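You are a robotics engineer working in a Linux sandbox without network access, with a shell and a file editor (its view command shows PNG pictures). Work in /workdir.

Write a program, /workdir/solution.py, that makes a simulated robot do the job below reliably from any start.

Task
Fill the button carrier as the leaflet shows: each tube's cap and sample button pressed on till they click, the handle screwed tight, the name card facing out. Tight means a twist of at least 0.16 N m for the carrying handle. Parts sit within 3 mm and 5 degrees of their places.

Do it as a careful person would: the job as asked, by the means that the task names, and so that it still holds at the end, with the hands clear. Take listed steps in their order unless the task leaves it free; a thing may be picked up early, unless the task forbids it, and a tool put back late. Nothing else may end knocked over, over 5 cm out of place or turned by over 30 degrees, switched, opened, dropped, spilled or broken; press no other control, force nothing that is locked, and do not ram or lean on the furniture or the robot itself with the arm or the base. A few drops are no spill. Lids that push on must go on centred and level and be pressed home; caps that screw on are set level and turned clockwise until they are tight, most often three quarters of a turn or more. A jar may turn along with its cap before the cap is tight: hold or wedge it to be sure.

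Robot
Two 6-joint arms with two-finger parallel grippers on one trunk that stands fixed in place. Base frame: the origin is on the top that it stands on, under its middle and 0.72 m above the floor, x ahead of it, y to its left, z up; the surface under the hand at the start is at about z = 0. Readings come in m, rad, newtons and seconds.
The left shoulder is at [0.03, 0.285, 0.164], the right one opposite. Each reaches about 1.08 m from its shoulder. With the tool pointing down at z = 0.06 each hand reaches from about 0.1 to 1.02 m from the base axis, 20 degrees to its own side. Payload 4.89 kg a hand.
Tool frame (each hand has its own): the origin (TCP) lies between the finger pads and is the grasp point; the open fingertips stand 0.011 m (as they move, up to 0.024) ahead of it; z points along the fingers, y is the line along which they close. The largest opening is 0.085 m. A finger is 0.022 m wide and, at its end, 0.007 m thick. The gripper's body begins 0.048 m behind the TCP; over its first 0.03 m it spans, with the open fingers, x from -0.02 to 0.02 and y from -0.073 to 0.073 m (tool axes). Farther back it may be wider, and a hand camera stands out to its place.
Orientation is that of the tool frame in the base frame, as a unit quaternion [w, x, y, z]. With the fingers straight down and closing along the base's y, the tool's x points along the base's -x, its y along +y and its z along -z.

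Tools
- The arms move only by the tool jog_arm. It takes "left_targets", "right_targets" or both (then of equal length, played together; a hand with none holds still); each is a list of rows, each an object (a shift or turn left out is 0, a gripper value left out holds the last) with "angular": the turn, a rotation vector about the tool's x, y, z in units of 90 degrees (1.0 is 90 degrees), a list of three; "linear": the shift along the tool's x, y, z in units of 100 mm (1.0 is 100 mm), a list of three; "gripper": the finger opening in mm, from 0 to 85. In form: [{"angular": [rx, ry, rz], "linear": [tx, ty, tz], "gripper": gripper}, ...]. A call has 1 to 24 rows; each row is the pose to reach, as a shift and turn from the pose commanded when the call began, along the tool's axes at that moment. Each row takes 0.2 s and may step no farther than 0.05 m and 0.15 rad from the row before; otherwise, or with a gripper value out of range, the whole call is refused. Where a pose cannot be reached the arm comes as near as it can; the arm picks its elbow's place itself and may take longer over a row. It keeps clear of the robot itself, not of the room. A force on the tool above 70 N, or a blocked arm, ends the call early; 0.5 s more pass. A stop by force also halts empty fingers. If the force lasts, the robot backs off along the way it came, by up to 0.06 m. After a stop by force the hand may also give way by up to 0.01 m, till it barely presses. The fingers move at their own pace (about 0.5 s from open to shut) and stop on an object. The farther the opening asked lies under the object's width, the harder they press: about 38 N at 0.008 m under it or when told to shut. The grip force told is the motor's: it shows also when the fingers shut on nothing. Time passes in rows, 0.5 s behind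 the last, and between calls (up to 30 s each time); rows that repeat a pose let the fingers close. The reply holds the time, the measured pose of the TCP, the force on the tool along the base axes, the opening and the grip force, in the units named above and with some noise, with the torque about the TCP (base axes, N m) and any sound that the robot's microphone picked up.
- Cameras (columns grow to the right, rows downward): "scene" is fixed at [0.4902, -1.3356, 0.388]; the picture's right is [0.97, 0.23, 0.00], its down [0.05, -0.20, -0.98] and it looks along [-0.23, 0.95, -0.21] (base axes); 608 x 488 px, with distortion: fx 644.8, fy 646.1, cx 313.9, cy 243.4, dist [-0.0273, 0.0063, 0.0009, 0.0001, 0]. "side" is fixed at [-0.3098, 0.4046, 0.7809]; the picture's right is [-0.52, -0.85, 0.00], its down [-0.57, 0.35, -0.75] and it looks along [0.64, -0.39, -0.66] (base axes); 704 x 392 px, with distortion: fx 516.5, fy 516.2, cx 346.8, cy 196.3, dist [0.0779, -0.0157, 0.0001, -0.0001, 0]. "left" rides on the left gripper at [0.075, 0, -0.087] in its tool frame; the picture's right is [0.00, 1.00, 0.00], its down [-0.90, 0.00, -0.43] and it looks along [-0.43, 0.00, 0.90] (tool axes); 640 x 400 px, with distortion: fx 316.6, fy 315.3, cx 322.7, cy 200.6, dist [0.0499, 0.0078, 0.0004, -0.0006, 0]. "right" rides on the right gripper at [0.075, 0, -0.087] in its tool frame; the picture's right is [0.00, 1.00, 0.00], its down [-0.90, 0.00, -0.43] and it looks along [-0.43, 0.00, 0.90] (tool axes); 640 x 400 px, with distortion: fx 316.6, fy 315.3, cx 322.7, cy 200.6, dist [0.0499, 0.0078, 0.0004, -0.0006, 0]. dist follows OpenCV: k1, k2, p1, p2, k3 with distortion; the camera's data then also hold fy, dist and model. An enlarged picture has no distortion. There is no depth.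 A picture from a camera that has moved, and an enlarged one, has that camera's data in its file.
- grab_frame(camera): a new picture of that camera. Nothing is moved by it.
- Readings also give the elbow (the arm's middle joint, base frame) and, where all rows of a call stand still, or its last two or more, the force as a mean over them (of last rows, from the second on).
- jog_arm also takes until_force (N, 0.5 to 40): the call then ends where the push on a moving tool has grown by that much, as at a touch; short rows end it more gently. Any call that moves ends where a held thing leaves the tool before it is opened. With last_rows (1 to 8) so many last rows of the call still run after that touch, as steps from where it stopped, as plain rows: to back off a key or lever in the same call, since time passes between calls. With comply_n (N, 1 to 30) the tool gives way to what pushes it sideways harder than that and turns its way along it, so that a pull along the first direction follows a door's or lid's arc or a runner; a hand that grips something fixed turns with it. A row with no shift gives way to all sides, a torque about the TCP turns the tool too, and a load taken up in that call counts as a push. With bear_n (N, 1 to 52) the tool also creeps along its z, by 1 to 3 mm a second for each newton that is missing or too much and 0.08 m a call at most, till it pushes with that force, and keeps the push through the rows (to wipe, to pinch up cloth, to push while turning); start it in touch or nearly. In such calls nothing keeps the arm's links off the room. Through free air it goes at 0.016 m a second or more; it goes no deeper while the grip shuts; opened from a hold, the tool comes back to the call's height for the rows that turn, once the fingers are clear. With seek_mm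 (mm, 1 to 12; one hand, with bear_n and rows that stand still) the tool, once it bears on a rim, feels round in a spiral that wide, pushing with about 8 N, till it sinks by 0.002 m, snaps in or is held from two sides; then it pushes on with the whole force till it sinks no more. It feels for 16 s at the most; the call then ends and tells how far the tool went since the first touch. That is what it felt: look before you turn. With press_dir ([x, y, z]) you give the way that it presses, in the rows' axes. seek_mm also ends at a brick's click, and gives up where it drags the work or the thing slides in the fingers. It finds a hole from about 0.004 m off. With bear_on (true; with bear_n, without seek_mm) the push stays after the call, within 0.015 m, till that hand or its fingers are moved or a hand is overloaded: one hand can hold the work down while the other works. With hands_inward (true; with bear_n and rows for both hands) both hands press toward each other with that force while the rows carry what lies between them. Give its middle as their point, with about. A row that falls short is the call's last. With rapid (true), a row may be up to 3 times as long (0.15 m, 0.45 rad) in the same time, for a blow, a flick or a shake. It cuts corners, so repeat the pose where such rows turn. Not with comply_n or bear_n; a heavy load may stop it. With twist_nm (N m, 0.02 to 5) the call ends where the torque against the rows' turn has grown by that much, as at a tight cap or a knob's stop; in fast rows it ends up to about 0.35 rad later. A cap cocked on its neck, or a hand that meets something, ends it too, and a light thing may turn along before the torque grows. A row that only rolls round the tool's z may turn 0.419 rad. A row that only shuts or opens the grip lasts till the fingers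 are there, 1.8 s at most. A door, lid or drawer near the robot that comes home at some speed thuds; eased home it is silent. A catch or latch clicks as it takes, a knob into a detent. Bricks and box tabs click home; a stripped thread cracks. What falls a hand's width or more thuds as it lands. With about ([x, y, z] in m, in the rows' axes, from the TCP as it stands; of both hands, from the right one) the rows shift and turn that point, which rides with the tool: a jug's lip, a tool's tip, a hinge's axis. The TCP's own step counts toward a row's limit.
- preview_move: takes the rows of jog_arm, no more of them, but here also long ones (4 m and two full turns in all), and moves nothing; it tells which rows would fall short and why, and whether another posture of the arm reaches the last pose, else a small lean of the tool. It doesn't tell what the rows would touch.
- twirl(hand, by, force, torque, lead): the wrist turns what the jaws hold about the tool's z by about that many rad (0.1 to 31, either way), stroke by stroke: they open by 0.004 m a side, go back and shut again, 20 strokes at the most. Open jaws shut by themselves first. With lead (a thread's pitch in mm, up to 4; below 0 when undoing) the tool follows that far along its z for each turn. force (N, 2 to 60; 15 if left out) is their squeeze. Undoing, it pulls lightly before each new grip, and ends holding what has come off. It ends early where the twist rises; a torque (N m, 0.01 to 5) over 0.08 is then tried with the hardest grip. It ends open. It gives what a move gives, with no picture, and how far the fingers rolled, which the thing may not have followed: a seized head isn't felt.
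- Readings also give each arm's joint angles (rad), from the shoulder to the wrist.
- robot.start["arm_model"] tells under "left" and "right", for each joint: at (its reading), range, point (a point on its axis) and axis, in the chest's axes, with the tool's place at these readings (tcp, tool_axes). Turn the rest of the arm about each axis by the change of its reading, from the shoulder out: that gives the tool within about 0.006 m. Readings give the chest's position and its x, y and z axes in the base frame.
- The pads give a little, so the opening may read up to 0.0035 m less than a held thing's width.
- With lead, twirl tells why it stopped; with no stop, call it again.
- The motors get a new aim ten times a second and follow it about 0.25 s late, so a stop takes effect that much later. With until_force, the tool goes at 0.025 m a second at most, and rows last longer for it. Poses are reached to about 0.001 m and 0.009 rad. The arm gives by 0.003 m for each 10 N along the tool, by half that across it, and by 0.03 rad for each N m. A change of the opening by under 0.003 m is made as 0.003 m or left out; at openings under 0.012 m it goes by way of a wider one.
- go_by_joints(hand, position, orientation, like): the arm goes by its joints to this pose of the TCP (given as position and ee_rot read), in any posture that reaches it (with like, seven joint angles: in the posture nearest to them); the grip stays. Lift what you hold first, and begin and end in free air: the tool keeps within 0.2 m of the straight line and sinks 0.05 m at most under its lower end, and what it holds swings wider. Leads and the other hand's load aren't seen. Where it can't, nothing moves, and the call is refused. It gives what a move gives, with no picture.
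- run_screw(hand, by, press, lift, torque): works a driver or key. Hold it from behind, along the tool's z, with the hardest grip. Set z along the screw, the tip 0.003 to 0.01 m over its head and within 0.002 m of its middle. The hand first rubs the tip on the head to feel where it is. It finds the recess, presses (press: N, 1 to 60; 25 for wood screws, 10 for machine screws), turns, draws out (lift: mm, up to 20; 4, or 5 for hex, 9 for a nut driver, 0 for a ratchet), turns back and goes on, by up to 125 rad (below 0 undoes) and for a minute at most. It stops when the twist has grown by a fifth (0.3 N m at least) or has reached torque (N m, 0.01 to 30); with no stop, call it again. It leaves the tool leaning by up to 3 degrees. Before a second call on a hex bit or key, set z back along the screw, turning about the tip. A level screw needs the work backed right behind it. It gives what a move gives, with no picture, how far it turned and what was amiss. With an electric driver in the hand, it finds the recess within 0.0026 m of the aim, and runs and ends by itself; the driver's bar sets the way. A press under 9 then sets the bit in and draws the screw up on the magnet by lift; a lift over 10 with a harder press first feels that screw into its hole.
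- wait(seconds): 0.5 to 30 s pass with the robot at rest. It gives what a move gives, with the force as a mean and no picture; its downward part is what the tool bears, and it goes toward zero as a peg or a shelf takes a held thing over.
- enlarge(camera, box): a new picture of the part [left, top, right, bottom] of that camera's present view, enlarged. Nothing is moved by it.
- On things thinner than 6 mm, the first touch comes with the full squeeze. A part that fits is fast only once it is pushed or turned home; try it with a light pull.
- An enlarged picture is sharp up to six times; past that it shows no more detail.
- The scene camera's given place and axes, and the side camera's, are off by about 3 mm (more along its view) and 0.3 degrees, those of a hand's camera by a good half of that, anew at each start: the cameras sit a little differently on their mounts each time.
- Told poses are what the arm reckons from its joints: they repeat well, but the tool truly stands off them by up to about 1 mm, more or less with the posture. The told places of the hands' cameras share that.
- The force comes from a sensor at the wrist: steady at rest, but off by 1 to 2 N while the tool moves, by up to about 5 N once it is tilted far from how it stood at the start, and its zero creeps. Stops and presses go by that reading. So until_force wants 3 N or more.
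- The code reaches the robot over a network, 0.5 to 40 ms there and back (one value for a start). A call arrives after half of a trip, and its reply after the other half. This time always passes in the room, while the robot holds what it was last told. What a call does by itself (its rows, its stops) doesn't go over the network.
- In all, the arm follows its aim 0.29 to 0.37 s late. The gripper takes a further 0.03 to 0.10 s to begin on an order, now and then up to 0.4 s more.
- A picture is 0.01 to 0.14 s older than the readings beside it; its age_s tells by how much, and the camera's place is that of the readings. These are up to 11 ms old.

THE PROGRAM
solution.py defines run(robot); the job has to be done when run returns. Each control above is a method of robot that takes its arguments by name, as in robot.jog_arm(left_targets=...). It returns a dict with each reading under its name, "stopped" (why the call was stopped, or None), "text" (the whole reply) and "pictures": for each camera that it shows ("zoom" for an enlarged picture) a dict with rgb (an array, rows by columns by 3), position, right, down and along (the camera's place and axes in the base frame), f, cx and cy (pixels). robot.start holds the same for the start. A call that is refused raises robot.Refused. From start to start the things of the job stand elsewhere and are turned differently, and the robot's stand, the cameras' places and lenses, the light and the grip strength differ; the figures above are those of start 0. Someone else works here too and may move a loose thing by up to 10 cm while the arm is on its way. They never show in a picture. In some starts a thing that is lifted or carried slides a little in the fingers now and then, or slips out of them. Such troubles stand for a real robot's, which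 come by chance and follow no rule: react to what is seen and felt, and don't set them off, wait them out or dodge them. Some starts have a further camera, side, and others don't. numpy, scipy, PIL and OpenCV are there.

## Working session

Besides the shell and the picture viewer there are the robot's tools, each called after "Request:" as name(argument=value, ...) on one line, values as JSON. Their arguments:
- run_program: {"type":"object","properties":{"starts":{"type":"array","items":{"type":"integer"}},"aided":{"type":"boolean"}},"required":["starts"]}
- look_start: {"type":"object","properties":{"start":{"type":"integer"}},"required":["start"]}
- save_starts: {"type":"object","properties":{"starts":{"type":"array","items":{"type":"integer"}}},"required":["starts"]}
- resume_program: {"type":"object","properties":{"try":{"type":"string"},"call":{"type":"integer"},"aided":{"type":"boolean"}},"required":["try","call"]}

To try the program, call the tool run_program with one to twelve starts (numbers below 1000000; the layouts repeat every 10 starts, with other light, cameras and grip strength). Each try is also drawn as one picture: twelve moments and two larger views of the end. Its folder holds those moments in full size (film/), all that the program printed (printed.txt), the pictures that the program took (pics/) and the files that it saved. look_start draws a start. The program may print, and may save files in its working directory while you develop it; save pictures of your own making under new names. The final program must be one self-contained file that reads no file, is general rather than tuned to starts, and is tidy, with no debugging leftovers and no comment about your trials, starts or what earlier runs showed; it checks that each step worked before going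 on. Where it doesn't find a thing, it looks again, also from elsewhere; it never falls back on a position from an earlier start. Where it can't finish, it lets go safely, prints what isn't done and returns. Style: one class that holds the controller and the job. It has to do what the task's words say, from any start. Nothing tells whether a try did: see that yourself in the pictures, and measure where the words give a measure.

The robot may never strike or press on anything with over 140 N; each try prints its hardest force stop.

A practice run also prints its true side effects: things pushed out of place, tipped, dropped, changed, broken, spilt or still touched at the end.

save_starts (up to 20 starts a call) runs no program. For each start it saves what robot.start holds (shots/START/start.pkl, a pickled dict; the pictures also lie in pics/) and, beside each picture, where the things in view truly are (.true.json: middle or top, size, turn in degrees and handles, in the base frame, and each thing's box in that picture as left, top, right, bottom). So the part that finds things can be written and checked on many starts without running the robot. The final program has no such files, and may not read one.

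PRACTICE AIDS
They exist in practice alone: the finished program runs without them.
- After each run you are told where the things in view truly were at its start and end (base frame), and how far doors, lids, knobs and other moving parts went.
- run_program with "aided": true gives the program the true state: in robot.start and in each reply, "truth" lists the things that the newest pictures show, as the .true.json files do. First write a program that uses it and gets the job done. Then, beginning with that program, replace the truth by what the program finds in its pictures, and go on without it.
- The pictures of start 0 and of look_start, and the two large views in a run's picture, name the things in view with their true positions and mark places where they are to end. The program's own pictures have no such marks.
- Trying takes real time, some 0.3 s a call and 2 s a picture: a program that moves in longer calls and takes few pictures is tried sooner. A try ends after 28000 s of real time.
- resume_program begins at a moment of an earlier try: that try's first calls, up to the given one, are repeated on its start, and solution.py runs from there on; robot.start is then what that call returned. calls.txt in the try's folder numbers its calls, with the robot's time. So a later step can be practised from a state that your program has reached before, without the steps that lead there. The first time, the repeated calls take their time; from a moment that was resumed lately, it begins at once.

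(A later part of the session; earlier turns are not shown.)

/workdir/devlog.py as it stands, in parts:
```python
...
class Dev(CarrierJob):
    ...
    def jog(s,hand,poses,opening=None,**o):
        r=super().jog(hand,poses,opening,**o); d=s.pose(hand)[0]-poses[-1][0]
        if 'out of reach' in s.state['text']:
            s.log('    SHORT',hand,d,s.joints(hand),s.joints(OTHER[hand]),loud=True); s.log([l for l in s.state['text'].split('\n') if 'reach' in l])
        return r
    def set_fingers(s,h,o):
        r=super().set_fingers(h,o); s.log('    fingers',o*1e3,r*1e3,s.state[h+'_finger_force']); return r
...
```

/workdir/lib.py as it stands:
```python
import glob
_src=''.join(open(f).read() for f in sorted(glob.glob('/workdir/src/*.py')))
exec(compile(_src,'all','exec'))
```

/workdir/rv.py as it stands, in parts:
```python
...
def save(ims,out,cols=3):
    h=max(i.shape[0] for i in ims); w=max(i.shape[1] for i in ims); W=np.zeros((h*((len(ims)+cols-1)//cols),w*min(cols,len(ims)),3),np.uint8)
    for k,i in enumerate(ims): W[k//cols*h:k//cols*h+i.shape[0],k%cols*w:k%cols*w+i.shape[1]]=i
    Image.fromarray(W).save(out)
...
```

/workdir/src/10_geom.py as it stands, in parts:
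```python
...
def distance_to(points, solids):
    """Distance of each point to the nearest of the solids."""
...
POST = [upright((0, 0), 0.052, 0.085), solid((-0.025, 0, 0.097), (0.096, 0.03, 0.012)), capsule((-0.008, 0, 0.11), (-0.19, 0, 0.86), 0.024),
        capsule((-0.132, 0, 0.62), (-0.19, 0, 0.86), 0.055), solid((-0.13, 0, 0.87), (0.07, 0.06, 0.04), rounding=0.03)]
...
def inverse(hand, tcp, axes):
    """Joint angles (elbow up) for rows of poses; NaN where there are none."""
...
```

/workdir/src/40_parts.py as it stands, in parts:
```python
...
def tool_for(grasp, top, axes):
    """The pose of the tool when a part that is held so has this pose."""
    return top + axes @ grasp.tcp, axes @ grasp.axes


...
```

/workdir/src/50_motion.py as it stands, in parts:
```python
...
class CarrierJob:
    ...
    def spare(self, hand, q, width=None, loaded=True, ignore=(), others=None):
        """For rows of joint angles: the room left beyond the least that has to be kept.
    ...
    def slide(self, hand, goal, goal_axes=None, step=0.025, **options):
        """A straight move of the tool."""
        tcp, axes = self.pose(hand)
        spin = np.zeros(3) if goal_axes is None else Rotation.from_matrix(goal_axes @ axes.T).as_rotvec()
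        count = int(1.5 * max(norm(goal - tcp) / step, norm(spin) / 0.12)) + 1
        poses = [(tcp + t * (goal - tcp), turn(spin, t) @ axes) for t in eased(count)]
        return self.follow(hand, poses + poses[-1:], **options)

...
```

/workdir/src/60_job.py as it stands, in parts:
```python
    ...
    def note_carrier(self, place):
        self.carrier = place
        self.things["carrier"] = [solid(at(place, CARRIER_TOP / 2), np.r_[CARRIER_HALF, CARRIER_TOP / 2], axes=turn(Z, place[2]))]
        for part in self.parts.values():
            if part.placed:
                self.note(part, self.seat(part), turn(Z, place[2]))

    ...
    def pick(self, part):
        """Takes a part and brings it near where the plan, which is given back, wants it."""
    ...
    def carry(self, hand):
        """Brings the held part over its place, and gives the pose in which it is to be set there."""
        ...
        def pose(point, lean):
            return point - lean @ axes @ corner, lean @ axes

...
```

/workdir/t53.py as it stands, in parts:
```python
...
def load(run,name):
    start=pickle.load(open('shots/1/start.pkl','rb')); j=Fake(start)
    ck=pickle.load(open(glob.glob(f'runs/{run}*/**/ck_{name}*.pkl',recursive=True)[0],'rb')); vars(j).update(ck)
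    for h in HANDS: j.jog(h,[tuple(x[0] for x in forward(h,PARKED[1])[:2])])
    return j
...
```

```bash
cd /workdir; ls runs/042_start68* ; ls runs/042_start68*/pics | head -80 | tr '\n' ' '; sed -n 95,115p runs/042_start68*/calls.txt | cut -c1-200; grep -v fingers runs/042_start68*/log.txt | sed -n 1,75p | cut -c1-150; cat rv.py
```

```text
calls.txt
ck_blue_tube_62.pkl
ck_orange_tube_98.pkl
ck_pink_cap_860.pkl
ck_pink_tube_11.pkl
ck_purple_tube_81.pkl
ck_teal_tube_46.pkl
ck_yellow_cap_887.pkl
ck_yellow_tube_31.pkl
film
film.png
log.txt
pics
printed.txt
solution.py
000_left.json 000_left.png 000_right.json 000_right.png 000_scene.json 000_scene.png 000_side.json 000_side.png 004_right.json 004_right.png 006_right.json 006_right.png 009_right.json 009_right.png 012_left.json 012_left.png 014_left.json 014_left.png 024_zoom.json 024_zoom.png 033_right.json 033_right.png 034_zoom.json 034_zoom.png 041_zoom.json 041_zoom.png 043_zoom.json 043_zoom.png 052_right.json 052_right.png 053_zoom.json 053_zoom.png 060_zoom.json 060_zoom.png 062_zoom.json 062_zoom.png 072_right.json 072_right.png 073_zoom.json 073_zoom.png 079_zoom.json 079_zoom.png 086_zoom.json 086_zoom.png 096_left.json 096_left.png 097_zoom.json 097_zoom.png 103_zoom.json 103_zoom.png 108_zoom.json 108_zoom.png 117_left.json 117_left.png 118_zoom.json 118_zoom.png 123_zoom.json 123_zoom.png 126_zoom.json 126_zoom.png 136_left.json 136_left.png 137_zoom.json 137_zoom.png 178_zoom.json 178_zoom.png 182_zoom.json 182_zoom.png 186_zoom.json 186_zoom.png 190_zoom.json 190_zoom.png 193_zoom.json 193_zoom.png 198_zoom.json 198_zoom.png 200_zoom.json 200_zoom.png 216_zoom.json 216_zoom.png 95 215.7 s jog_arm
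96 216.9 s jog_arm
97 218.8 s jog_arm
98 218.8 s enlarge
99 223.2 s jog_arm
100 223.2 s enlarge
101 224.4 s jog_arm
102 225.4 s jog_arm
103 228.4 s jog_arm
104 230.3 s jog_arm
105 238.9 s jog_arm
106 244.0 s jog_arm
107 246.9 s jog_arm
108 248.0 s jog_arm
109 248.0 s grab_frame
110 248.6 s enlarge
111 249.9 s jog_arm
112 253.4 s jog_arm
113 254.6 s jog_arm
114 255.7 s jog_arm
115 258.3 s jog_arm
[13|7]   carrier (159.6 75.5 3.1)
[21|11] survey [pink yellow teal blue purple orange] 0.688 (2.6 0.6 0.3) (0.8 0.1 -2.1)
[21|11]    pink tube (256.8 394.7 100.0) 2.284
[21|11]    purple tube (281.1 458.7 100.0) 2.308
[21|11]    blue tube (345.0 434.9 100.0) 2.387
[21|11]    teal tube (233.1 331.6 100.0) 2.427
[21|11]    yellow tube (297.1 305.5 100.0) 3.94
[21|11]    orange tube (321.5 370.9 100.0) 2.616
[21|11]    pink cap (194.8 -210.4 19.0) 1.028
[21|11]    purple cap (163.7 -299.0 19.0) 0.7352
[21|11]    blue cap (116.5 -199.5 19.0) 5.509
[21|11]    teal cap (192.8 -132.3 19.0) 1.904
[21|11]    yellow cap (14.5 -306.0 19.0) 0.469
[21|11]    orange cap (31.4 -104.5 19.0) None
[21|11]    pink button (263.5 -221.7 24.0) 1.515
[21|11]    purple button (268.0 -121.9 24.0) None
[21|11]    blue button (256.4 -371.4 24.0) 1.535
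[21|11]    teal button (266.1 -171.1 24.0) 2.833
[21|11]    yellow button (258.5 -321.6 24.0) 1.576
[21|11]    orange button (261.1 -271.8 24.0) None
[21|11]    handle (-0.2 185.6 148.0) None
[21|11]    card (-51.0 285.0 58.0) 4.376e-13
[21|11] FIT pink tube
[21|11]   plan right True cost 0.7418 tilt 0 (0.0 0.0 -8.3) 0.2
[43|18]   spot (-0.4 4.3 -0.0) [0.8 2.033] [truth-exp (0.6 -2.0 0.5) tilt 0 yaw -111]
[61|25]   seat (201.0 142.7 103.0) (-0.4 -1.0 0.0) [0.4719 2.684]
[61|26]   hold 0.0288 22.6 moved (0.7 -0.0 -0.0) 2.374 [truth-exp (-0.1 -1.9 0.7) tilt 0 yaw -110]
[67|28]   lower -0.3984 (0.5 0.8 -0.4) (0.00 0.10 1.80) True
[70|31]   seated (0.4 0.3 0.0) [0.7714 2.942] [truth-exp (0.6 -0.0 0.5) tilt 0 yaw -111]
[70|31] FIT yellow tube
[70|31]   plan right True cost 0.3788 tilt 0 (0.0 0.0 -8.3) 0.3
[73|33]   spot (1.3 5.0 0.0) [0.8 2.416] [truth-exp (0.6 -1.6 0.5) tilt 0 yaw -111]
[91|40]   seat (200.9 75.9 103.0) (-0.3 1.2 0.0) [0.4776 2.036]
[91|41]   hold 0.0288 22.6 moved (0.3 -0.0 1.0) 2.7 [truth-exp (0.7 -1.1 -0.0) tilt 0 yaw -113]
[97|43]   lower -0.9985 (0.5 -0.0 -1.0) (-0.50 0.30 1.30) True
[100|46]   seated (0.2 -0.5 0.0) [0.7524 2.969] [truth-exp (0.9 -0.3 0.5) tilt 0 yaw -112]
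[100|46] FIT teal tube
[100|46]   plan right True cost 0.5335 tilt 0 (0.0 0.0 -8.3) 0.2
[104|48]   spot (-0.6 3.2 0.0) [0.7714 2.548] [truth-exp (0.5 -0.8 0.5) tilt 0 yaw -111]
[125|56]   seat (202.2 8.9 103.0) (0.1 1.0 0.0) [0.3716 1.878]
[125|57]   hold 0.0288 23 moved (0.3 0.0 0.5) 2.775 [truth-exp (0.7 -0.7 -0.1) tilt 0 yaw -126]
[131|59]   lower -0.2956 (0.1 -0.2 -0.3) (-700.0 -100.0 300.0) True
[134|62]   seated (0.1 -0.4 0.0) [0.6476 2.691] [truth-exp (-0.2 -1.4 0.5) tilt 0 yaw -127]
[134|62] FIT blue tube
[134|62]   plan left True cost 0.8198 tilt 0 (0.0 0.0 -8.3) 1.2
[150|67]   spot (2.1 1.3 -0.0) [0.8952 3.956] [truth-exp (-0.1 0.8 0.5) tilt 0 yaw -111]
[172|75]   seat (116.8 141.5 103.0) (-1.7 -3.6 0.0) [0.6761 2.083]
[172|76]   hold 0.0288 23.1 moved (0.0 -0.3 -0.5) 2.219 [truth-exp (0.9 0.7 0.8) tilt 0 yaw 174]
[177|78]   lower 0.1938 (0.1 -0.1 0.2) (0.30 0.10 0.90) True
[180|81]   seated (1.0 1.0 0.0) [0.9048 4.144] [truth-exp (0.2 0.4 0.5) tilt 0 yaw 174]
[180|81] FIT purple tube
[180|81]   plan left True cost 0.7872 tilt 0 (0.0 0.0 -8.3) 0.2
[191|85]   spot (0.1 2.2 -0.0) [0.8 3.791] [truth-exp (-0.3 0.1 0.5) tilt 0 yaw -111]
[210|92]   seat (117.3 74.5 103.0) (0.5 0.9 0.0) [0.6384 2.905]
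[210|93]   hold 0.0284 23.1 moved (-0.0 -0.0 0.5) 2.528 [truth-exp (-0.1 0.1 -0.7) tilt 1 yaw 145]
[216|95]   lower -0.2002 (-0.2 0.3 -0.2) (600.0 200.0 400.0) True
[219|98]   seated (-0.4 0.3 0.0) [0.819 3.078] [truth-exp (0.1 0.2 0.5) tilt 0 yaw 145]
[219|98] FIT orange tube
[219|98]   plan left True cost 0.6711 tilt 0 (0.0 0.0 -8.3) 0.4
[223|100]   spot (1.5 1.7 -0.0) [0.8667 3.254] [truth-exp (0.0 0.4 0.5) tilt 0 yaw -111]
[248|109]   seat (116.1 6.2 103.0) (-1.2 -0.3 0.0) [0.4096 2.676]
[248|110]   hold 0.0284 23.1 moved (0.4 0.7 16.0) 1.867 [truth-exp (23.1 -5.9 -1.3) tilt 46 yaw 150]
[253|112]   lower -4.6 (-0.6 -0.0 -4.6) (-1.50 -0.10 5.20) False
[258|115]   lower -5.002 (-0.0 -0.2 -5.0) (0.10 0.70 2.70) False
[264|118]   lower -4.703 (-0.5 0.1 -4.7) (0.00 0.60 2.60) False
[268|121]   lower -4.499 (-0.8 0.0 -4.5) (0.00 0.70 2.90) False
[274|124]   lower -5.304 (0.3 -0.0 -5.3) (-0.10 0.70 2.20) False
[279|127]   lower -4.997 (0.3 0.2 -5.0) (0.20 0.10 1.20) False
[284|130]   lower -5.304 (-0.6 0.1 -5.3) (0.40 0.20 1.30) False
[289|133]   lower -5.003 (0.1 -0.1 -5.0) (0.20 0.60 1.60) False
[294|136]   lower -5.198 (0.6 0.7 -5.2) (1.10 -0.10 0.60) False
[296|138]   TROUBLE the orange tube doesn't go in
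[307|142]   lower -5.802 (0.3 -0.1 -5.8) (0.90 0.20 -0.20) False
[310|144]   search orange tube (430.3 269.9 89.2) True
[334|154]   located (392.3 249.9 14.5) [0.7827 3]
from lib import *
import pickle,json,glob,os
from PIL import Image
np.set_printoptions(precision=1,suppress=True,linewidth=190)
def load(run):
    d=sorted(glob.glob(f'/workdir/runs/{run}*'))[0]; S=pickle.load(open(d+'/views.pkl','rb'))
    F=[f for f in sorted(glob.glob(d+'/pics/*.png'),key=lambda f:int(os.path.basename(f).split('_')[0])) if not os.path.basename(f).startswith('000')]
    J=[json.load(open(f[:-4]+'.json')) for f in F]; i=0; out=[]
    for e in S:
        while i<len(F) and not(norm(np.array(J[i]['position'])-e['eye'])<0.008 and abs(J[i]['f']-e['lens'][0,0])<0.01 and norm(np.array(J[i]['along'])-e['axes'][:,2])<0.01): i+=1
        if i==len(F): break
        out.append(SimpleNamespace(**e,file=F[i])); i+=1
    return out
def view(e):
    rgb=cv2.GaussianBlur(np.float32(np.asarray(Image.open(e.file).convert('RGB'))*e.gains/255),(0,0),0.7)
    return SimpleNamespace(rgb=rgb,lens=e.lens,dist=e.dist,eye=e.eye,axes=e.axes)
def draw(v,pts,col=(0,255,0),im=None,k=1):
    if im is None: im=np.ascontiguousarray(cv2.resize(np.uint8(np.clip(v.rgb,0,1)*255),None,fx=k,fy=k,interpolation=cv2.INTER_CUBIC))
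    for u in project(v,pts).reshape(-1,2): cv2.circle(im,tuple(int(x) for x in np.clip(np.rint((u+0.5)*k-0.5),-99,9999)),1,col,-1)
    return im
def save(ims,out,cols=3):
    h=max(i.shape[0] for i in ims); w=max(i.shape[1] for i in ims); W=np.zeros((h*((len(ims)+cols-1)//cols),w*min(cols,len(ims)),3),np.uint8)
    for k,i in enumerate(ims): W[k//cols*h:k//cols*h+i.shape[0],k%cols*w:k%cols*w+i.shape[1]]=i
    Image.fromarray(W).save(out)
def crop(im,v,p,r,k=1):
    u=(project(v,p)*k).astype(int); P=np.pad(im,((r,r),(r,r),(0,0))); u=np.clip(u,0,np.array(im.shape[1::-1])); return P[u[1]:u[1]+2*r,u[0]:u[0]+2*r]
```

```bash
cd /workdir; sed -n '/FIT handle/,$p' runs/042_start67*/log.txt | cut -c1-160; echo; sed -n '/FIT handle/,$p' runs/042_start60*/log.txt | cut -c1-160 | head -90
```

```text
[849|405] FIT handle
[849|405]   plan right True cost 0.5374 tilt 0 (0.0 0.0 -0.6) 0.3
[851|406]     fingers 48 48 0.1
[876|411]   spot (1.2 -2.7 0.0) [0.7752 3.596] no truth
[883|415]     fingers 25 31.6 17.9
[889|416]     STOP jog_arm stopped in row 15 (right hand): the held thing left the tool; the commanded pose is now the measured one
[890|417]     fingers 48 48 0.1
[892|418]   TROUBLE the handle is not in the fingers
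[892|418]   search handle (209.5 96.4 194.3) True
[912|426]   located (209.1 160.9 141.4) [0.4318 3]
[942|436]   located (209.4 169.4 128.6) [0.4732 3]
[942|436]   found (209.4 169.4 128.6) tilt 86 no truth
[942|436]   plan right True cost 1.743 tilt 36 (6.1 0.0 -2.6) 0.5
[964|441]   spot None [0.2444 0.1714] None
[964|441]   search handle (209.4 169.4 128.6) True
[984|450]   located (208.4 169.5 129.6) [0.4385 3]
[1014|460]   located (209.4 169.5 128.0) [0.4676 3]
[1014|460]   found (209.4 169.5 128.0) tilt 86 no truth
[1041|467]     fingers 25 31.2 18.1
[1056|471]   seat (210.2 23.7 170.0) (1.4 -1.6 0.0) [0.6061 2.708]
[1056|472]   hold 0.0312 17.7 moved (-0.0 -0.0 -0.0) 1.142 no truth
[1062|474]   lower -6.301 (-0.3 0.1 -6.3) (-2.50 -1.60 -1.30) False
[1067|477]   lower -5.755 (-0.5 0.1 -5.8) (-1.80 -1.70 -1.20) False
[1072|480]   lower -5.709 (0.4 0.1 -5.7) (-2.60 -1.90 -0.90) False
[1077|483]   lower -5.871 (-0.4 -0.4 -5.9) (-2.20 -2.30 -0.90) False
[1082|486]   lower -6.082 (-0.0 0.3 -6.1) (-1.90 -2.30 -1.20) False
[1087|489]   lower -5.782 (0.1 -0.3 -5.8) (-1.50 -1.40 -0.40) False
[1092|492]   lower -6.301 (0.7 0.0 -6.3) (-2.00 -1.70 -1.20) False
[1097|495]   lower -5.709 (-0.3 -0.2 -5.7) (-1.70 -1.80 -1.30) False
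[1101|498]   lower -6.065 (-0.0 0.0 -6.1) (-1.80 -2.00 -0.90) False
[1106|501]   lower -5.774 (0.1 -0.3 -5.8) (-2.30 -1.90 -0.70) False
[1111|504]   lower -5.482 (-0.1 -0.5 -5.5) (-1.90 -1.70 -1.00) False
[1116|507]   lower -4.982 (0.4 -0.1 -5.0) (-2.20 -1.30 -0.70) False
[1121|510]   lower -5.482 (0.4 0.2 -5.5) (-2.20 -1.60 -0.50) False
[1126|513]   lower -5.576 (0.1 -0.2 -5.6) (-2.00 -1.40 -1.30) False
[1131|516]   lower -6.457 (-0.2 0.1 -6.5) (-1.80 -1.80 -0.80) False
[1136|519]   lower -5.793 (-0.0 -0.5 -5.8) (-2.50 -1.60 -1.40) False
[1141|522]   lower -5.963 (0.1 0.1 -6.0) (-2.20 -1.70 -0.80) False
[1146|525]   lower -5.465 (-0.3 -0.1 -5.5) (-2.90 -1.70 -1.20) False
[1151|528]   lower -5.766 (0.5 -0.1 -5.8) (-2.50 -1.60 -1.10) False
[1156|531]   lower -5.773 (0.1 0.3 -5.8) (-2.20 -1.30 -0.70) False
[1161|534]   lower -5.673 (0.3 -0.6 -5.7) (-2.10 -0.70 -1.80) False
[1166|537]   lower -5.782 (-0.2 0.1 -5.8) (-2.00 -1.50 -0.80) False
[1172|540]   lower -6.038 (0.2 -0.3 -6.0) (-2.40 -1.90 -1.10) False
[1176|543]   lower -6.393 (-0.1 0.1 -6.4) (-1.80 -0.90 -1.20) False
[1182|546]   lower -6.093 (0.2 0.2 -6.1) (-2.00 -1.40 -1.30) False
[1184|548]   TROUBLE the handle doesn't go in
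[1184|548]   search handle (209.4 169.5 128.0) True
[1206|556]   located (235.1 104.0 145.8) [0.4633 2]
[1218|562]   located (227.0 72.7 137.5) [0.4696 3]
[1218|562]   found (227.0 72.7 137.5) tilt 34 no truth
[1218|562]   plan right True cost 0.6767 tilt 0 (0.0 0.0 -0.6) 0.2
[1224|563]     heard thud
[1224|563]     fingers 48 48.4 0
[1224|563]   plan left True cost 0.7269 tilt 0 (0.0 0.0 -0.6) 0.3
[1225|564]     fingers 48 48.4 0.1
[1239|568]     MOVED yellow button tube (252.0 25.0 56.0) (255.0 24.0 57.0) 5
[1239|568]     MOVED yellow cap (252.0 25.0 101.0) (259.0 23.0 101.0) 5
[1239|568]     MOVED yellow sample button (252.0 25.0 111.0) (260.0 23.0 112.0) 5
[1239|568]   spot None [0.2936 0.2569] None
[1239|568]   search handle (227.0 72.7 137.5) True
[1264|578]   located (182.1 -12.3 109.3) [0.4293 3]
[1293|588]   located (202.8 55.9 109.9) [0.4583 3]
[1293|588]   found (202.8 55.9 109.9) tilt 58 no truth
[1293|588]   plan right True cost 5.722 tilt 0 (0.0 0.0 -0.6) 1.8
[1293|588]   plan right True cost 5.728 tilt 0 (0.0 0.0 -0.6) 1.8
[1293|588]   plan left True cost 6.096 tilt 45 (7.4 0.0 -3.6) 1.8
[1307|590]   spot None [0.3706 0.3198] None
[1307|590]   search handle (202.8 55.9 109.9) True
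[1334|601]   located (207.5 70.2 98.1) [0.4375 3]
[1364|611]   located (218.8 71.6 96.6) [0.4592 3]
[1364|611]   found (218.8 71.6 96.6) tilt 61 no truth
[1364|611]   TROUBLE no hand gets to the handle
[1364|611]   search handle (218.8 71.6 96.6) True
[1395|621]   located (222.2 -3.9 105.3) [0.4213 3]
[1426|631]   located (209.9 56.7 114.3) [0.4764 3]
[1426|631]   found (209.9 56.7 114.3) tilt 48 no truth
[1426|631]   plan left True cost 4.701 tilt 46 (12.5 0.0 1.1) 2.4
[1426|631]   plan left True cost 4.767 tilt 46 (12.5 0.0 1.1) 2.4
[1438|633]   spot None [0.4187 0.3194] None
[1438|633]   search handle (209.9 56.7 114.3) True
[1463|644]   located (205.8 20.6 109.5) [0.4525 3]
[1493|654]   located (198.3 25.9 97.8) [0.4748 3]
[1493|654]   found (198.3 25.9 97.8) tilt 48 no truth
[1493|654]   plan right True cost 5.455 tilt 12 (2.2 0.0 -0.8) 1.9
[1493|654]   plan left True cost 5.485 tilt 24 (4.2 0.0 -1.5) 1.8
[1508|657]   spot None [0.4205 0.321] None
[1508|657]   search handle (198.3 25.9 97.8) True
[1536|667]   located (211.0 39.0 130.5) [0.5019 3]
[1565|677]   located (205.2 32.6 108.6) [0.4911 3]
[1565|677]   found (205.2 32.6 108.6) tilt 44 no truth
[1565|677]   plan right True cost 4.493 tilt 0 (0.0 0.0 -0.6) 2.1
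[1565|677]   TROUBLE no hand gets to the handle
[1565|677]   search handle (205.2 32.6 108.6) True
[1596|686]   located (203.0 23.4 109.0) [0.5051 3]
[1626|696]   located (222.6 65.8 94.3) [0.4647 3]
[1626|696]   found (222.6 65.8 94.3) tilt 60 no truth
[1626|696]   plan left True cost 2.931 tilt 55 (14.3 0.0 -1.0) 1.4
[1634|698]   spot None [0.3488 0.2732] None
[1634|698]   search handle (222.6 65.8 94.3) True
[1660|708]   located (216.3 75.7 94.3) [0.4474 3]
[1690|718]   located (185.2 -17.3 100.9) [0.4546 3]
[1690|718]   found (185.2 -17.3 133.1) tilt 20 no truth
[1690|718]   plan left True cost 1.501 tilt 0 (0.0 0.0 -0.6) 1.2
[1700|721]   spot None [0.2326 0.185] None
[1700|721]   search handle (185.2 -17.3 133.1) True
[1724|731]   located (208.2 17.3 106.8) [0.4232 3]
[1754|741]   located (199.5 23.8 98.5) [0.4736 3]
[1754|741]   found (199.5 23.8 100.6) tilt 46 no truth
[1754|741]   plan left True cost 4.334 tilt 36 (6.1 0.0 -2.6) 2.1
[1765|743]   spot None [0.3971 0.3553] None
[1765|743]   search handle (199.5 23.8 100.6) True
[1788|752]   located (223.0 33.2 101.7) [0.5079 3]
[1818|762]   located (204.6 19.5 105.1) [0.4785 3]
[1818|762]   found (204.6 19.5 107.3) tilt 42 no truth
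[1818|762]   plan left True cost 4.315 tilt 12 (2.2 0.0 -0.8) 2.1
[1831|765]   spot None [0.3138 0.2509] None
[1831|765]   search handle (204.6 19.5 107.3) True
[1854|774]   located (222.2 47.3 123.6) [0.478 3]
[1884|784]   located (201.9 34.1 116.2) [0.4872 3]
[1884|784]   found (201.9 34.1 116.2) tilt 44 no truth
[1884|784]   plan right True cost 4.145 tilt 0 (0.0 0.0 -0.6) 3.1
[1884|784]   TROUBLE no hand gets to the handle
[1884|784] END [handle card]
[1884|785] card {'name': 'name card', 'centre': [0.222, 0.389, 0.033], 'size': [0.084, 0.002, 0.05], 'yaw': -97.0, 'tilt': 0, 'foot_top_z': [0.008, 0.058]} 

[880|429] FIT handle
[880|429]   plan right True cost 0.4746 tilt 0 (0.0 0.0 -0.6) 0.3
[882|430]     fingers 48 48.1 0
[911|435]   spot (2.3 0.1 -0.0) [0.7209 4.394] no truth
[917|439]     fingers 25 31.6 25.4
[926|442]   seat (209.1 -25.3 170.0) (-0.5 -2.2 0.0) [0.7311 2.708]
[926|443]   hold 0.0316 25.5 moved (-0.3 0.9 -0.5) 2.577 no truth
[930|445]   lower 14.31 (-0.1 -0.1 14.3) (-0.30 -0.20 1.10) True
[934|448]   lower 14.4 (-0.4 0.6 14.4) (-200.0 100.0 600.0) True
[937|451]   lower 14.1 (0.2 0.1 14.1) (0.00 0.00 1.00) True
[941|454]   lower 14.1 (0.4 0.5 14.1) (-0.30 0.00 0.90) True
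[944|457]   lower 14.31 (0.2 -0.4 14.3) (-0.40 -0.30 0.80) True
[948|460]   lower 14.1 (0.2 0.6 14.1) (0.10 0.20 0.80) True
[951|463]   lower 14.2 (0.2 0.5 14.2) (0.20 -0.20 0.80) True
[955|466]   lower 14.2 (0.5 0.3 14.2) (-200.0 -100.0 700.0) True
[958|469]   lower 14.1 (0.1 0.2 14.1) (0.10 -0.30 1.40) True
[963|472]   lower 0.006706 (0.2 -0.0 0.0) (-0.10 -0.20 1.20) True
[964|473]     fingers 48 48.3 0.1
[967|476]   TROUBLE the handle is not in its place
[967|476]   search handle (209.3 -28.6 170.0) True
[977|482]   located (202.0 -35.5 171.4) [0.4938 3]
[998|489]   located (204.4 -37.1 172.2) [0.5046 3]
[998|489]   found (204.4 -37.1 172.2) tilt 10 no truth
[998|489]   plan left True cost 0.3383 tilt 0 (0.0 0.0 -0.6) 0.2
[1004|490]     fingers 48 47.5 0.1
[1013|492]   plan left True cost 0.3707 tilt 0 (0.0 0.0 -0.6) 0.2
[1039|496]   spot (1.8 1.3 0.0) [0.3599 0.1892] no truth
[1046|500]     fingers 25 31.3 29.1
[1051|503]   seat (210.3 -22.8 170.0) (1.2 2.6 0.0) [0.6852 2.26]
[1051|504]   hold 0.0313 29.1 moved (-0.8 -0.6 1.0) 1.948 no truth
[1056|506]   lower 1.005 (-0.3 0.6 1.0) (-0.40 1.10 1.10) True
[1057|507]     fingers 48 48.3 0.1
[1060|510]   TROUBLE the handle is not in its place
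[1060|510]   search handle (210.1 -22.2 171.0) True
[1088|520]   located (223.5 -46.6 121.5) [0.4184 3]
[1117|530]   located (226.8 1.0 106.4) [0.4638 3]
[1117|530]   found (226.8 1.0 128.1) tilt 26 no truth
[1117|530]   plan left True cost 0.8032 tilt 0 (0.0 0.0 -0.6) 0.5
[1125|532]   spot None [0.3443 0.248] None
[1125|532]   search handle (226.8 1.0 128.1) True
[1151|541]   located (201.2 -53.7 127.1) [0.4086 3]
[1180|551]   located (221.1 -2.6 103.4) [0.4486 3]
[1180|551]   found (221.1 -2.6 139.2) tilt 11 no truth
[1180|551]   plan left True cost 0.3725 tilt 0 (0.0 0.0 -0.6) 0.2
[1189|553]   spot None [0.311 0.2444] None
[1189|553]   search handle (221.1 -2.6 139.2) True
[1218|564]   located (211.7 3.3 103.3) [0.4518 3]
[1247|574]   located (228.7 9.4 98.7) [0.4619 3]
[1247|574]   found (228.7 9.4 122.6) tilt 31 no truth
[1247|574]   plan left True cost 3.259 tilt 46 (12.5 0.0 1.1) 1.9
[1257|576]   spot None [0.3774 0.3279] None
[1257|576]   search handle (228.7 9.4 122.6) True
[1280|585]   located (209.6 9.0 127.9) [0.4251 3]
[1307|594]   located (223.7 -1.2 103.3) [0.4409 3]
[1307|594]   found (223.7 -1.2 139.3) tilt 10 no truth
[1307|594]   plan left True cost 0.4894 tilt 0 (0.0 0.0 -0.6) 0.2
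[1316|596]   spot None [0.2812 0.2004] None
[1316|596]   search handle (223.7 -1.2 139.3) True
[1346|608]   located (224.3 6.9 100.7) [0.4594 3]
[1375|618]   located (229.5 8.7 99.7) [0.4704 3]
[1375|618]   found (229.5 8.7 118.0) tilt 34 no truth
[1375|618]   plan left True cost 5.155 tilt 24 (4.2 0.0 -1.5) 1.6
[1375|618]   TROUBLE no hand gets to the handle
[1375|618]   search handle (229.5 8.7 118.0) True
[1400|626]   located (210.6 8.0 119.6) [0.4315 3]
[1428|635]   located (225.3 1.3 106.5) [0.4451 3]
[1428|635]   found (225.3 1.3 139.0) tilt 11 no truth
[1428|635]   plan left True cost 0.5254 tilt 0 (0.0 0.0 -0.6) 0.2
[1436|637]   spot None [0.301 0.2185] None
[1436|637]   search handle (225.3 1.3 139.0) True
[1465|648]   located (225.7 7.0 100.0) [0.4538 3]
[1494|658]   located (229.5 10.2 99.6) [0.4703 3]
[1494|658]   found (229.5 10.2 121.1) tilt 32 no truth
[1494|658]   plan left True cost 3.353 tilt 46 (12.5 0.0 1.1) 2.3
[1504|660]   spot None [0.3792 0.3299] None
[1504|660]   search handle (229.5 10.2 121.1) True
[1528|669]   located (201.8 -46.4 121.0) [0.4274 3]
[1558|679]   located (209.9 -55.4 115.2) [0.4418 3]
[1558|679]   found (209.9 -55.4 141.5) tilt 0 no truth
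[1558|679]   plan left True cost 0.1438 tilt 0 (0.0 0.0 -0.6) 0.2
[1565|681]   spot None [0.2923 0.2135] None
[1565|681]   search handle (209.9 -55.4 141.5) True
[1593|692]   located (220.0 2.5 101.2) [0.4158 3]
[1621|702]   located (223.3 4.5 100.5) [0.4644 3]
[1621|702]   found (223.3 4.5 137.3) tilt 14 no truth
[1621|702]   plan left True cost 1.02 tilt 0 (0.0 0.0 -0.6) 0.4
[1629|704]   spot None [0.3349 0.2574] None
[1629|704]   search handle (223.3 4.5 137.3) True
[1657|715]   located (226.4 9.3 99.2) [0.4417 3]
[1685|724]   located (226.5 1.1 103.8) [0.4368 3]
```

```bash
cd /workdir; cat > t64.py <<'E'
from PIL import Image
import sys,glob
def mont(files,out,cols=3,w=520):
    ims=[Image.open(f).convert('RGB') for f in files]; ims=[i.resize((w,int(i.height*w/i.width))) for i in ims]; h=max(i.height for i in ims)
    W=Image.new('RGB',(w*min(cols,len(ims)),h*((len(ims)+cols-1)//cols)))
    for k,i in enumerate(ims): W.paste(i,(k%cols*w,k//cols*h))
    W.save(out)
if __name__=='__main__':
    d=glob.glob(f'runs/{sys.argv[1]}*')[0]; mont([glob.glob(f'{d}/pics/{n}_*.png')[0] for n in sys.argv[2:]],'v/a.png')
E
ls runs/042_start68*/pics | grep png | sed -n 33,70p | tr '\n' ' '; python3 t64.py 042_start68 126 136 137 117 118 000
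```

```text
178_zoom.png 182_zoom.png 186_zoom.png 190_zoom.png 193_zoom.png 198_zoom.png 200_zoom.png 216_zoom.png 219_zoom.png 224_zoom.png 227_zoom.png 230_zoom.png 235_zoom.png 237_zoom.png 246_left.png 247_zoom.png 252_zoom.png 257_zoom.png 260_zoom.png 264_zoom.png 267_zoom.png 270_zoom.png 274_zoom.png 277_zoom.png 293_zoom.png 296_zoom.png 300_zoom.png 304_zoom.png 307_zoom.png 311_zoom.png 315_zoom.png 328_zoom.png 332_zoom.png 336_zoom.png 339_zoom.png 342_zoom.png 347_zoom.png 349_zoom.png 
```

View /workdir/v/a.png

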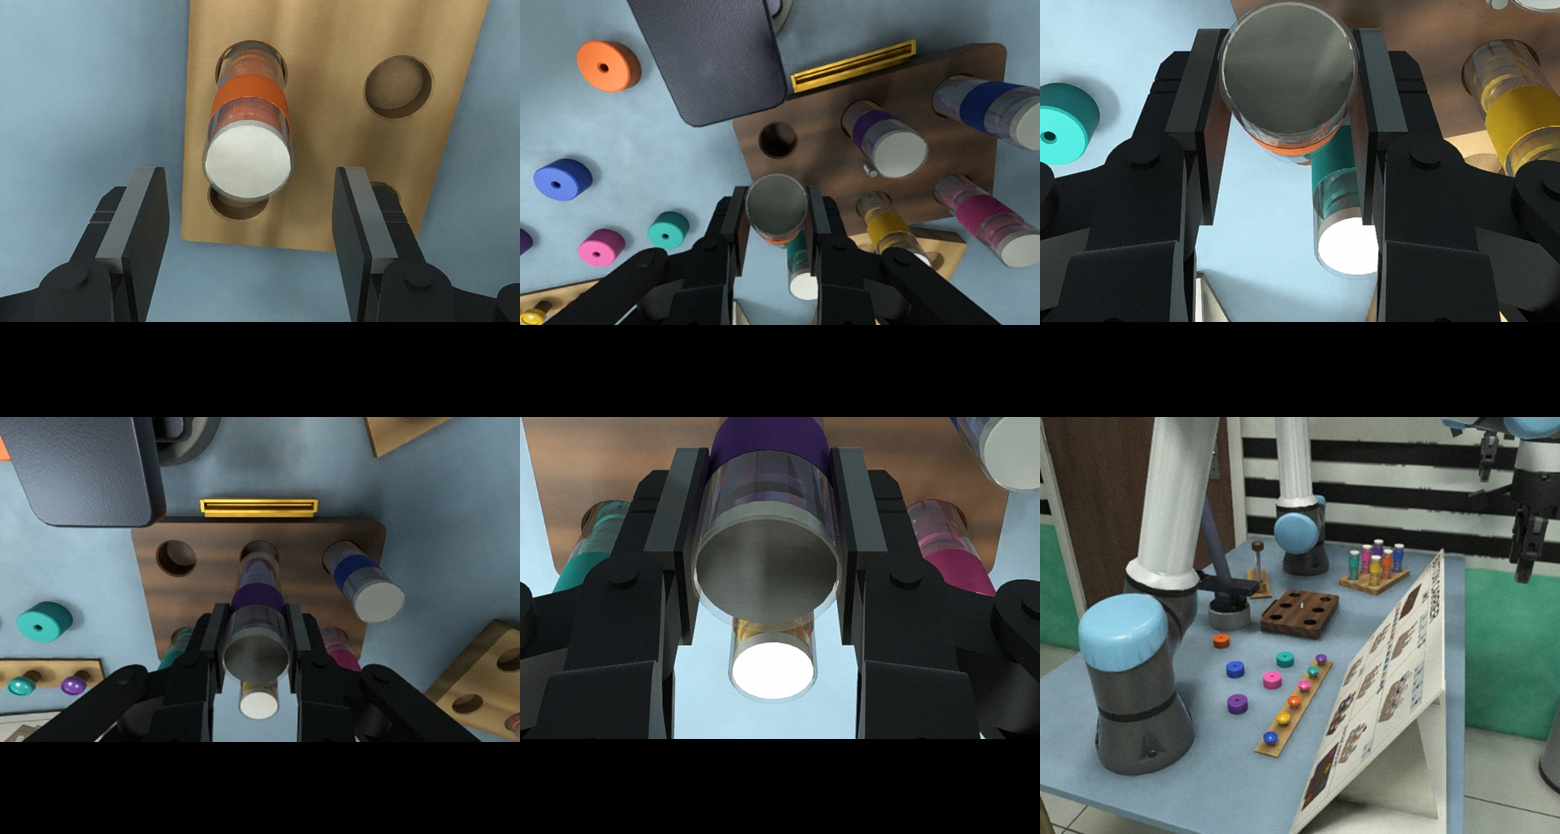

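```bash
cd /workdir; cat t53.py; cat t60.py; sed -n 1,60p dry.py; cat runs/042_start68*/printed.txt | head -30
```

```text
from dry import *
import glob
np.set_printoptions(precision=2,suppress=True,linewidth=190)
def load(run,name):
    start=pickle.load(open('shots/1/start.pkl','rb')); j=Fake(start)
    ck=pickle.load(open(glob.glob(f'runs/{run}*/**/ck_{name}*.pkl',recursive=True)[0],'rb')); vars(j).update(ck)
    for h in HANDS: j.jog(h,[tuple(x[0] for x in forward(h,PARKED[1])[:2])])
    return j
if __name__=='__main__':
  j=load('031_start31','purple_button'); p=j.parts['button','purple']
  for top in ((0.276,-0.2206,0),(0.305,0.1876,0.018)):
    j.note(p,np.array(top),turn(Y,np.pi))
    for g in makeshift_grasps(p):
        if norm(g.tcp[:2])<0.1:
          for hand in HANDS:
            starts=[(p.top,p.axes@a) for a in YAWS]
            _,c=j.options(hand,g,starts,np.linspace(0*Z,LIFT*Z,4),HOLD['button'].open,[p.name])
            poses,q,rc=j.rest_options(hand,g,p)
            tilt=np.degrees(np.arcsin((p.axes@g.axes)[2,0]))
            if abs(tilt)>40: print(hand,'tilt %.0f'%tilt,g.tcp*1e3,'pick %.2f'%c.min(),'rest %.2f'%rc.min())
from t53 import *
np.set_printoptions(precision=0,suppress=True,linewidth=190)
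def why(j,hand,q,width,ignore=(),other=None):
    q=np.atleast_2d(q)
    if not np.isfinite(q).all(): return 'no ik'
    tcp,axes,links=forward(hand,q); balls=gripper_balls(width); tool=tcp[:,None]+balls[:,:3]@axes.transpose(0,2,1)
    arm,ar=link_balls(links[2:]); wr,wrr=link_balls(links[5:]); body,radii=np.concatenate([tool,arm],1),np.r_[balls[:,3],ar+0.002]; front,fr=np.concatenate([tool,wr],1),np.r_[balls[:,3],wrr]
    G={n:(distance_to(body,s)-radii-0.002).min() for n,s in j.things.items() if n not in ignore}
    for i,s in enumerate(POST):
        g=distance_to(body,[s])-radii-0.006; G[f'post{i}'+('T' if g.min(0).argmin()<len(balls) else 'A')]=g.min()
    G['feet']=(distance_to(front,FEET)-fr).min(); G['own fore']=(link_distance(tool,links[4])-balls[:,3]-0.03).min()
    for i,(l,k) in enumerate(zip(links,(0.03,0.038,0.037))): G[f'own{i}']=(link_distance(front,l)-fr-k).min()
    G['other']=max((distance_to(body,arm_solids(OTHER[hand],o))-radii).min()-0.026 for o in j.parking(OTHER[hand]))
    G['shoulder']=1 if j.shoulder_room(hand,q[:,0]).min()>0 else -1
    return ' '.join(f'{k}:{v*1e3:.0f}' for k,v in sorted(G.items(),key=lambda x:x[1])[:3])
if __name__=='__main__':
  j=load('032_start54','card'); p=j.parts['card',None]
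  j.note(p,np.array([-0.025,0.281,0.058]),turn(Z,np.radians(-3))); p.home=p.top,p.axes; j.note_stand(p)
  for hand in HANDS:
    for g in grasps('card')[:12:1]:
        if hand=='left' and g.cost>0: continue
        t,a=tool_for(g,p.top,p.axes); t2,a2=tool_for(g,*j.goals(p)[0])
        print(hand,'%+.0f/%+.0f/%+.0f'%(g.tcp[1]*1e3,g.axes[1,0],np.degrees(np.arcsin(g.axes[2,0]))),why(j,hand,inverse(hand,t+np.linspace(0,0.05,4)[:,None]*Z,a),0.013,['card']),'|',why(j,hand,inverse(hand,t2+np.linspace(0,0.04,4)[:,None]*Z,a2),0.006,['card']))
from lib import *; from d8 import *
import sys,time
from t7 import views
class Fake(CarrierJob):
    def __init__(s,start):
        class R: pass
        r=R(); r.start=start; super().__init__(r); s.state={k:v for k,v in start.items() if k!='pictures'}; s.rows=0
    def jog(s,hand,poses,opening=None,**o):
        p,ax=poses[-1]; q=inverse(hand,p,ax)[0]; assert np.isfinite(q).all(),'ik'
        x,y,z,w=Rotation.from_matrix(ax).as_quat(); s.state.update({hand+'_position':p,hand+'_ee_rot':[w,x,y,z],hand+'_joint angles':np.insert(q,2,0),'stopped':None}); s.rows+=len(poses); return True
    def set_fingers(s,hand,o): s.state[hand+'_grip_width']=o if o>0.039 or not getattr(s,'cur',None) else max(o,HOLD[s.cur.kind].width)
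    def spot(s,h,p): return p.top,p.axes
    def check_hold(s,h): pass
    def check_grip(s,h): pass
    def sight_seat(s,h,p): return s.seat(p)
    def snap(s,h,box=None): return None
def setup(n):
    start=pickle.load(open(f'shots/{n%10 if n%10!=6 else 6}/start.pkl','rb')); j=Fake(start); V,T,D=views(20+n%10)
    j.slide('right',at(j.pose('right')[0],0.36)); miss=list(j.parts.values())
    for k in 'ACDB':
        if k in V: miss=j.take_in(V[k],miss)
    for p in miss:
        j.note(p,at(T[p.colour+' button tube']['centre'],0.1))
    j.floor=0.0; j.read_leaflet([V['A']]); j.search_carrier([V['C']]); j.wall=find_wall(V['D']) if 'D' in V else 0.592
    return j
if __name__=='__main__':
  for n in map(int,sys.argv[1:]):
    j=setup(n); t=time.time(); line=f'{n}:'
    for p in j.steps():
        try:
            j.cur=p; pl=j.plan(p); line+=f' {p.kind[0]}{pl.hand[0].upper()}{np.degrees(np.arcsin(pl.grasp.axes[2,0])):.0f}/{pl.cost:.1f}'
            h=j.pick(p).hand; top,ax=j.carry(h)
            if p.kind=='card': line+=f' along {pl.grasp.tcp[1]*1e3:.0f} lean {np.degrees(np.arccos(min(ax[2,2],1))):.0f}'
            j.slide(h,*tool_for(j.held[h],top,ax)); j.cur=None; j.release(h); p.placed=True; j.note_carrier(j.carrier)
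            if p.kind in('cap','button'): j.upright_over(j.seat(p)+0.024*Z,0.04,j.width(h),[q.name for q in j.parts.values() if q.colour==p.colour])
            if p.kind=='handle': j.upright_over(j.seat(p),0.055,0.048,[p.name])
        except RuntimeError as e:
            line+=f' !!{e}!!'; pickle.dump({k:v for k,v in vars(j).items() if k not in('robot','cameras')},open(f'fail{n}.pkl','wb')); j.held={h:None for h in HANDS}; p.placed=True; j.note_carrier(j.carrier)
    print(line,f'rows {j.rows} {time.time()-t:.0f}s',flush=True)
Trying again: the orange tube doesn't go in
Trying again: the orange tube is not in its place
Trying again: the orange tube can't be righted
Trying again: the orange tube can't be righted
Trying again: the orange tube can't be righted
Left out: the orange tube can't be fitted
```

```bash
cd /workdir; cat > t65.py <<'E'
from t53 import *
np.set_printoptions(precision=0,suppress=True,linewidth=190)
j=load('042_start68','orange_tube'); p=j.parts['tube','orange']; j.cur=p
orig=j.follow
def follow(hand,poses,*a,**k):
    if j.held[hand]:
        for t,ax in poses[::2]:
            q=inverse(hand,t,ax); b=j.held[hand].balls; pts=t+b[:,:3]@ax.T
            G={n:(distance_to(pts,s)-b[:,3]).min() for n,s in j.things.items()}; G['post']=(distance_to(pts,POST)-b[:,3]).min()
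            n=min(G,key=G.get)
            print(t*1e3,'yaw %.0f'%np.degrees(np.arctan2(ax[1,0],ax[0,0])),'spare %.0f'%(j.spare(hand,q)[0]*1e3),n,'%.0f'%(G[n]*1e3))
        print('--')
    return orig(hand,poses,*a,**k)
j.follow=follow
h=j.pick(p).hand; j.carry(h)
E
python3 t65.py
```

```text
[321. 371.  93.] yaw -135 spare -14 orange tube's stand -12
[321. 371. 100.] yaw -135 spare -6 orange tube's stand -4
[322. 371. 113.] yaw -135 spare 7 orange tube's stand 9
[324. 370. 119.] yaw -135 spare 12 orange tube's stand 14
[329. 367. 122.] yaw -135 spare 15 orange tube's stand 17
[357. 351. 122.] yaw -135 spare 15 orange tube's stand 17
[380. 338. 120.] yaw -135 spare 25 orange tube's stand 27
[384. 336. 109.] yaw -135 spare 24 orange tube's stand 26
[386. 330.  97.] yaw -136 spare 25 orange tube's stand 27
[397. 292.  96.] yaw -141 spare 36 yellow tube's stand 51
[393. 252.  96.] yaw -147 spare 36 yellow tube's stand 61
[367. 207.  96.] yaw -157 spare 33 yellow tube's stand 61
[341. 161.  96.] yaw -166 spare 36 yellow tube's stand 91
[315. 114.  96.] yaw -176 spare 36 carrier 69
[289.  67.  96.] yaw 175 spare 36 carrier 43
[266.  26.  96.] yaw 166 spare 18 carrier 20
[263.  21. 113.] yaw 165 spare 15 carrier 17
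[260.  16. 131.] yaw 164 spare 20 carrier 22
[241. -18. 132.] yaw 157 spare 13 carrier 15
[217. -45. 132.] yaw 151 spare 15 carrier 17
[180. -54. 132.] yaw 150 spare 21 carrier 23
[162. -46. 133.] yaw 150 spare 17 carrier 19
[151. -40. 142.] yaw 150 spare 23 carrier 25
[136. -27. 142.] yaw 150 spare 23 carrier 25
[126. -11. 142.] yaw 150 spare 23 carrier 25
[120.  -1. 142.] yaw 150 spare 23 carrier 25
[118.   6. 142.] yaw 150 spare 23 carrier 25
[117.   6. 142.] yaw 150 spare 23 carrier 25
--
```

```bash
cd /workdir; cat > t65.py <<'E'
from t53 import *
import json
np.set_printoptions(precision=0,suppress=True,linewidth=190)
j=load('042_start68','blue_tube')
def setpose(hand,f):
    J=json.load(open(glob.glob(f'runs/042_start68*/pics/{f}.json')[0])); cam=j.cameras[hand]
    A=np.array([J['right'],J['down'],J['along']]).T
    ax=A@cam.axes.T; tcp=np.array(J['position'])-ax@cam.eye; return tcp,ax
j.jog('right',[setpose('right','072_right')]); j.jog('left',[setpose('left','014_left')])
print(setpose('left','136_left')[0]*1e3,np.degrees(np.arctan2(*setpose('left','136_left')[1][1::-1,0])))
orig=j.follow
def follow(hand,poses,*a,**k):
    if j.held[hand] and j.cur.colour=='orange':
        for t,ax in poses[::1]:
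            q=inverse(hand,t,ax); b=j.held[hand].balls; pts=t+b[:,:3]@ax.T
            G={n:(distance_to(pts,s)-b[:,3]).min() for n,s in j.things.items()}; G['post']=(distance_to(pts,POST)-b[:,3]).min()
            n=min(G,key=G.get)
            print(t*1e3,'yaw %.0f'%np.degrees(np.arctan2(ax[1,0],ax[0,0])),'spare %.0f'%(j.spare(hand,q)[0]*1e3),n,'%.0f'%(G[n]*1e3))
        print('--')
    return orig(hand,poses,*a,**k)
j.follow=follow
for c in ('blue','purple','orange'):
    p=j.parts['tube',c]; j.cur=p
    h=j.pick(p).hand; top,ax=j.carry(h)
    j.slide(h,*tool_for(j.held[h],top,ax)); j.cur=None; j.held[h]=None; j.set_fingers(h,0.045); j.slide(h,j.pose(h)[0]+0.05*Z); p.placed=True; j.note_carrier(j.carrier)
print(j.pose('right')[0]*1e3, list(j.things))
E
python3 t65.py; sed -n 195,210p runs/042_start68*/calls.txt
```

```text
[118.   7. 142.] 164.85530659801233
[321. 371.  93.] yaw -105 spare -14 orange tube's stand -12
[321. 371.  95.] yaw -105 spare -11 orange tube's stand -9
[321. 371. 100.] yaw -105 spare -6 orange tube's stand -4
[321. 371. 107.] yaw -105 spare -0 orange tube's stand 2
[322. 371. 113.] yaw -105 spare 6 orange tube's stand 8
[322. 370. 116.] yaw -105 spare 10 orange tube's stand 12
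[323. 370. 118.] yaw -105 spare 12 orange tube's stand 14
[325. 369. 120.] yaw -105 spare 14 orange tube's stand 16
[329. 367. 122.] yaw -105 spare 15 orange tube's stand 17
[341. 360. 122.] yaw -105 spare 15 orange tube's stand 17
[355. 352. 122.] yaw -105 spare 15 orange tube's stand 17
[371. 343. 122.] yaw -105 spare 19 orange tube's stand 21
[380. 338. 121.] yaw -105 spare 24 orange tube's stand 26
[383. 337. 118.] yaw -105 spare 25 orange tube's stand 27
[384. 336. 111.] yaw -105 spare 24 orange tube's stand 26
[385. 334. 100.] yaw -105 spare 22 orange tube's stand 24
[386. 331.  97.] yaw -106 spare 24 orange tube's stand 26
[389. 318.  96.] yaw -108 spare 32 orange tube's stand 34
[396. 295.  96.] yaw -111 spare 36 yellow tube's stand 49
[401. 274.  96.] yaw -115 spare 36 yellow tube's stand 61
[394. 255.  96.] yaw -119 spare 36 yellow tube's stand 61
[382. 233.  96.] yaw -125 spare 35 yellow tube's stand 57
[369. 211.  96.] yaw -130 spare 34 yellow tube's stand 60
[356. 188.  96.] yaw -136 spare 34 yellow tube's stand 71
[343. 165.  96.] yaw -142 spare 36 yellow tube's stand 87
[330. 142.  96.] yaw -147 spare 36 carrier 83
[317. 119.  96.] yaw -153 spare 36 carrier 70
[304.  96.  96.] yaw -159 spare 36 carrier 58
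[291.  73.  96.] yaw -165 spare 36 carrier 45
[279.  50.  96.] yaw -170 spare 30 carrier 32
[267.  29.  96.] yaw -175 spare 18 carrier 20
[264.  25.  99.] yaw -177 spare 16 carrier 18
[263.  23. 108.] yaw -177 spare 15 carrier 17
[263.  22. 126.] yaw -177 spare 19 carrier 21
[261.  19. 130.] yaw -178 spare 20 carrier 22
[256.  10. 132.] yaw 180 spare 18 carrier 20
[253.   4. 135.] yaw 178 spare 19 carrier 21
[249.  -4. 141.] yaw 176 spare 17 teal tube 19
[240. -19. 142.] yaw 173 spare 16 teal tube 18
[230. -35. 142.] yaw 168 spare 21 teal tube 23
[218. -42. 142.] yaw 166 spare 21 teal tube 25
[201. -46. 142.] yaw 165 spare 22 teal tube 26
[189. -44. 142.] yaw 165 spare 22 teal tube 26
[175. -37. 142.] yaw 165 spare 20 teal tube 24
[162. -29. 142.] yaw 165 spare 22 carrier 25
[155. -22. 142.] yaw 165 spare 23 carrier 25
[150. -13. 142.] yaw 165 spare 23 carrier 25
[145.  -7. 142.] yaw 165 spare 23 carrier 25
[138.  -2. 142.] yaw 165 spare 23 carrier 25
[131.   2. 142.] yaw 165 spare 23 carrier 25
[126.   5. 142.] yaw 165 spare 23 carrier 25
[122.   7. 142.] yaw 165 spare 23 carrier 25
[119.   9. 142.] yaw 165 spare 23 carrier 25
[118.   9. 142.] yaw 165 spare 23 carrier 25
[118.   9. 142.] yaw 165 spare 23 carrier 25
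--
[118.   9. 129.] yaw 165 spare 11 carrier 13
[118.   9. 107.] yaw 165 spare -11 carrier -9
[118.   9.  95.] yaw 165 spare -16 carrier -14
[118.   9.  95.] yaw 165 spare -16 carrier -14
--
[ 310. -202.  499.] ['leaflet', 'pink button', 'purple button', 'blue button', 'teal button', 'yellow button', 'orange button', "pink button's stand", "purple button's stand", "blue button's stand", "teal button's stand", "yellow button's stand", "orange button's stand", 'pink cap', 'purple cap', 'blue cap', 'teal cap', "pink cap's stand", "purple cap's stand", "blue cap's stand", "teal cap's stand", 'yellow cap', 'orange cap', "yellow cap's stand", "orange cap's stand", 'handle', "handle's stand", 'card', "card's stand", 'carrier', "pink tube's stand", "blue tube's stand", "yellow tube's stand", "orange tube's stand", "purple tube's stand", "teal tube's stand", 'pink tube', 'yellow tube', 'teal tube', 'blue tube', 'purple tube', 'orange tube']
195 462.6 s jog_arm
196 465.0 s jog_arm
197 465.0 s enlarge
198 472.4 s jog_arm
199 472.4 s enlarge
200 473.5 s jog_arm
201 474.6 s jog_arm
202 477.6 s jog_arm
203 479.5 s jog_arm
204 488.4 s jog_arm
205 493.5 s jog_arm
206 494.9 s jog_arm
207 495.0 s grab_frame
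208 495.4 s enlarge
209 497.3 s jog_arm
210 500.7 s jog_arm
```

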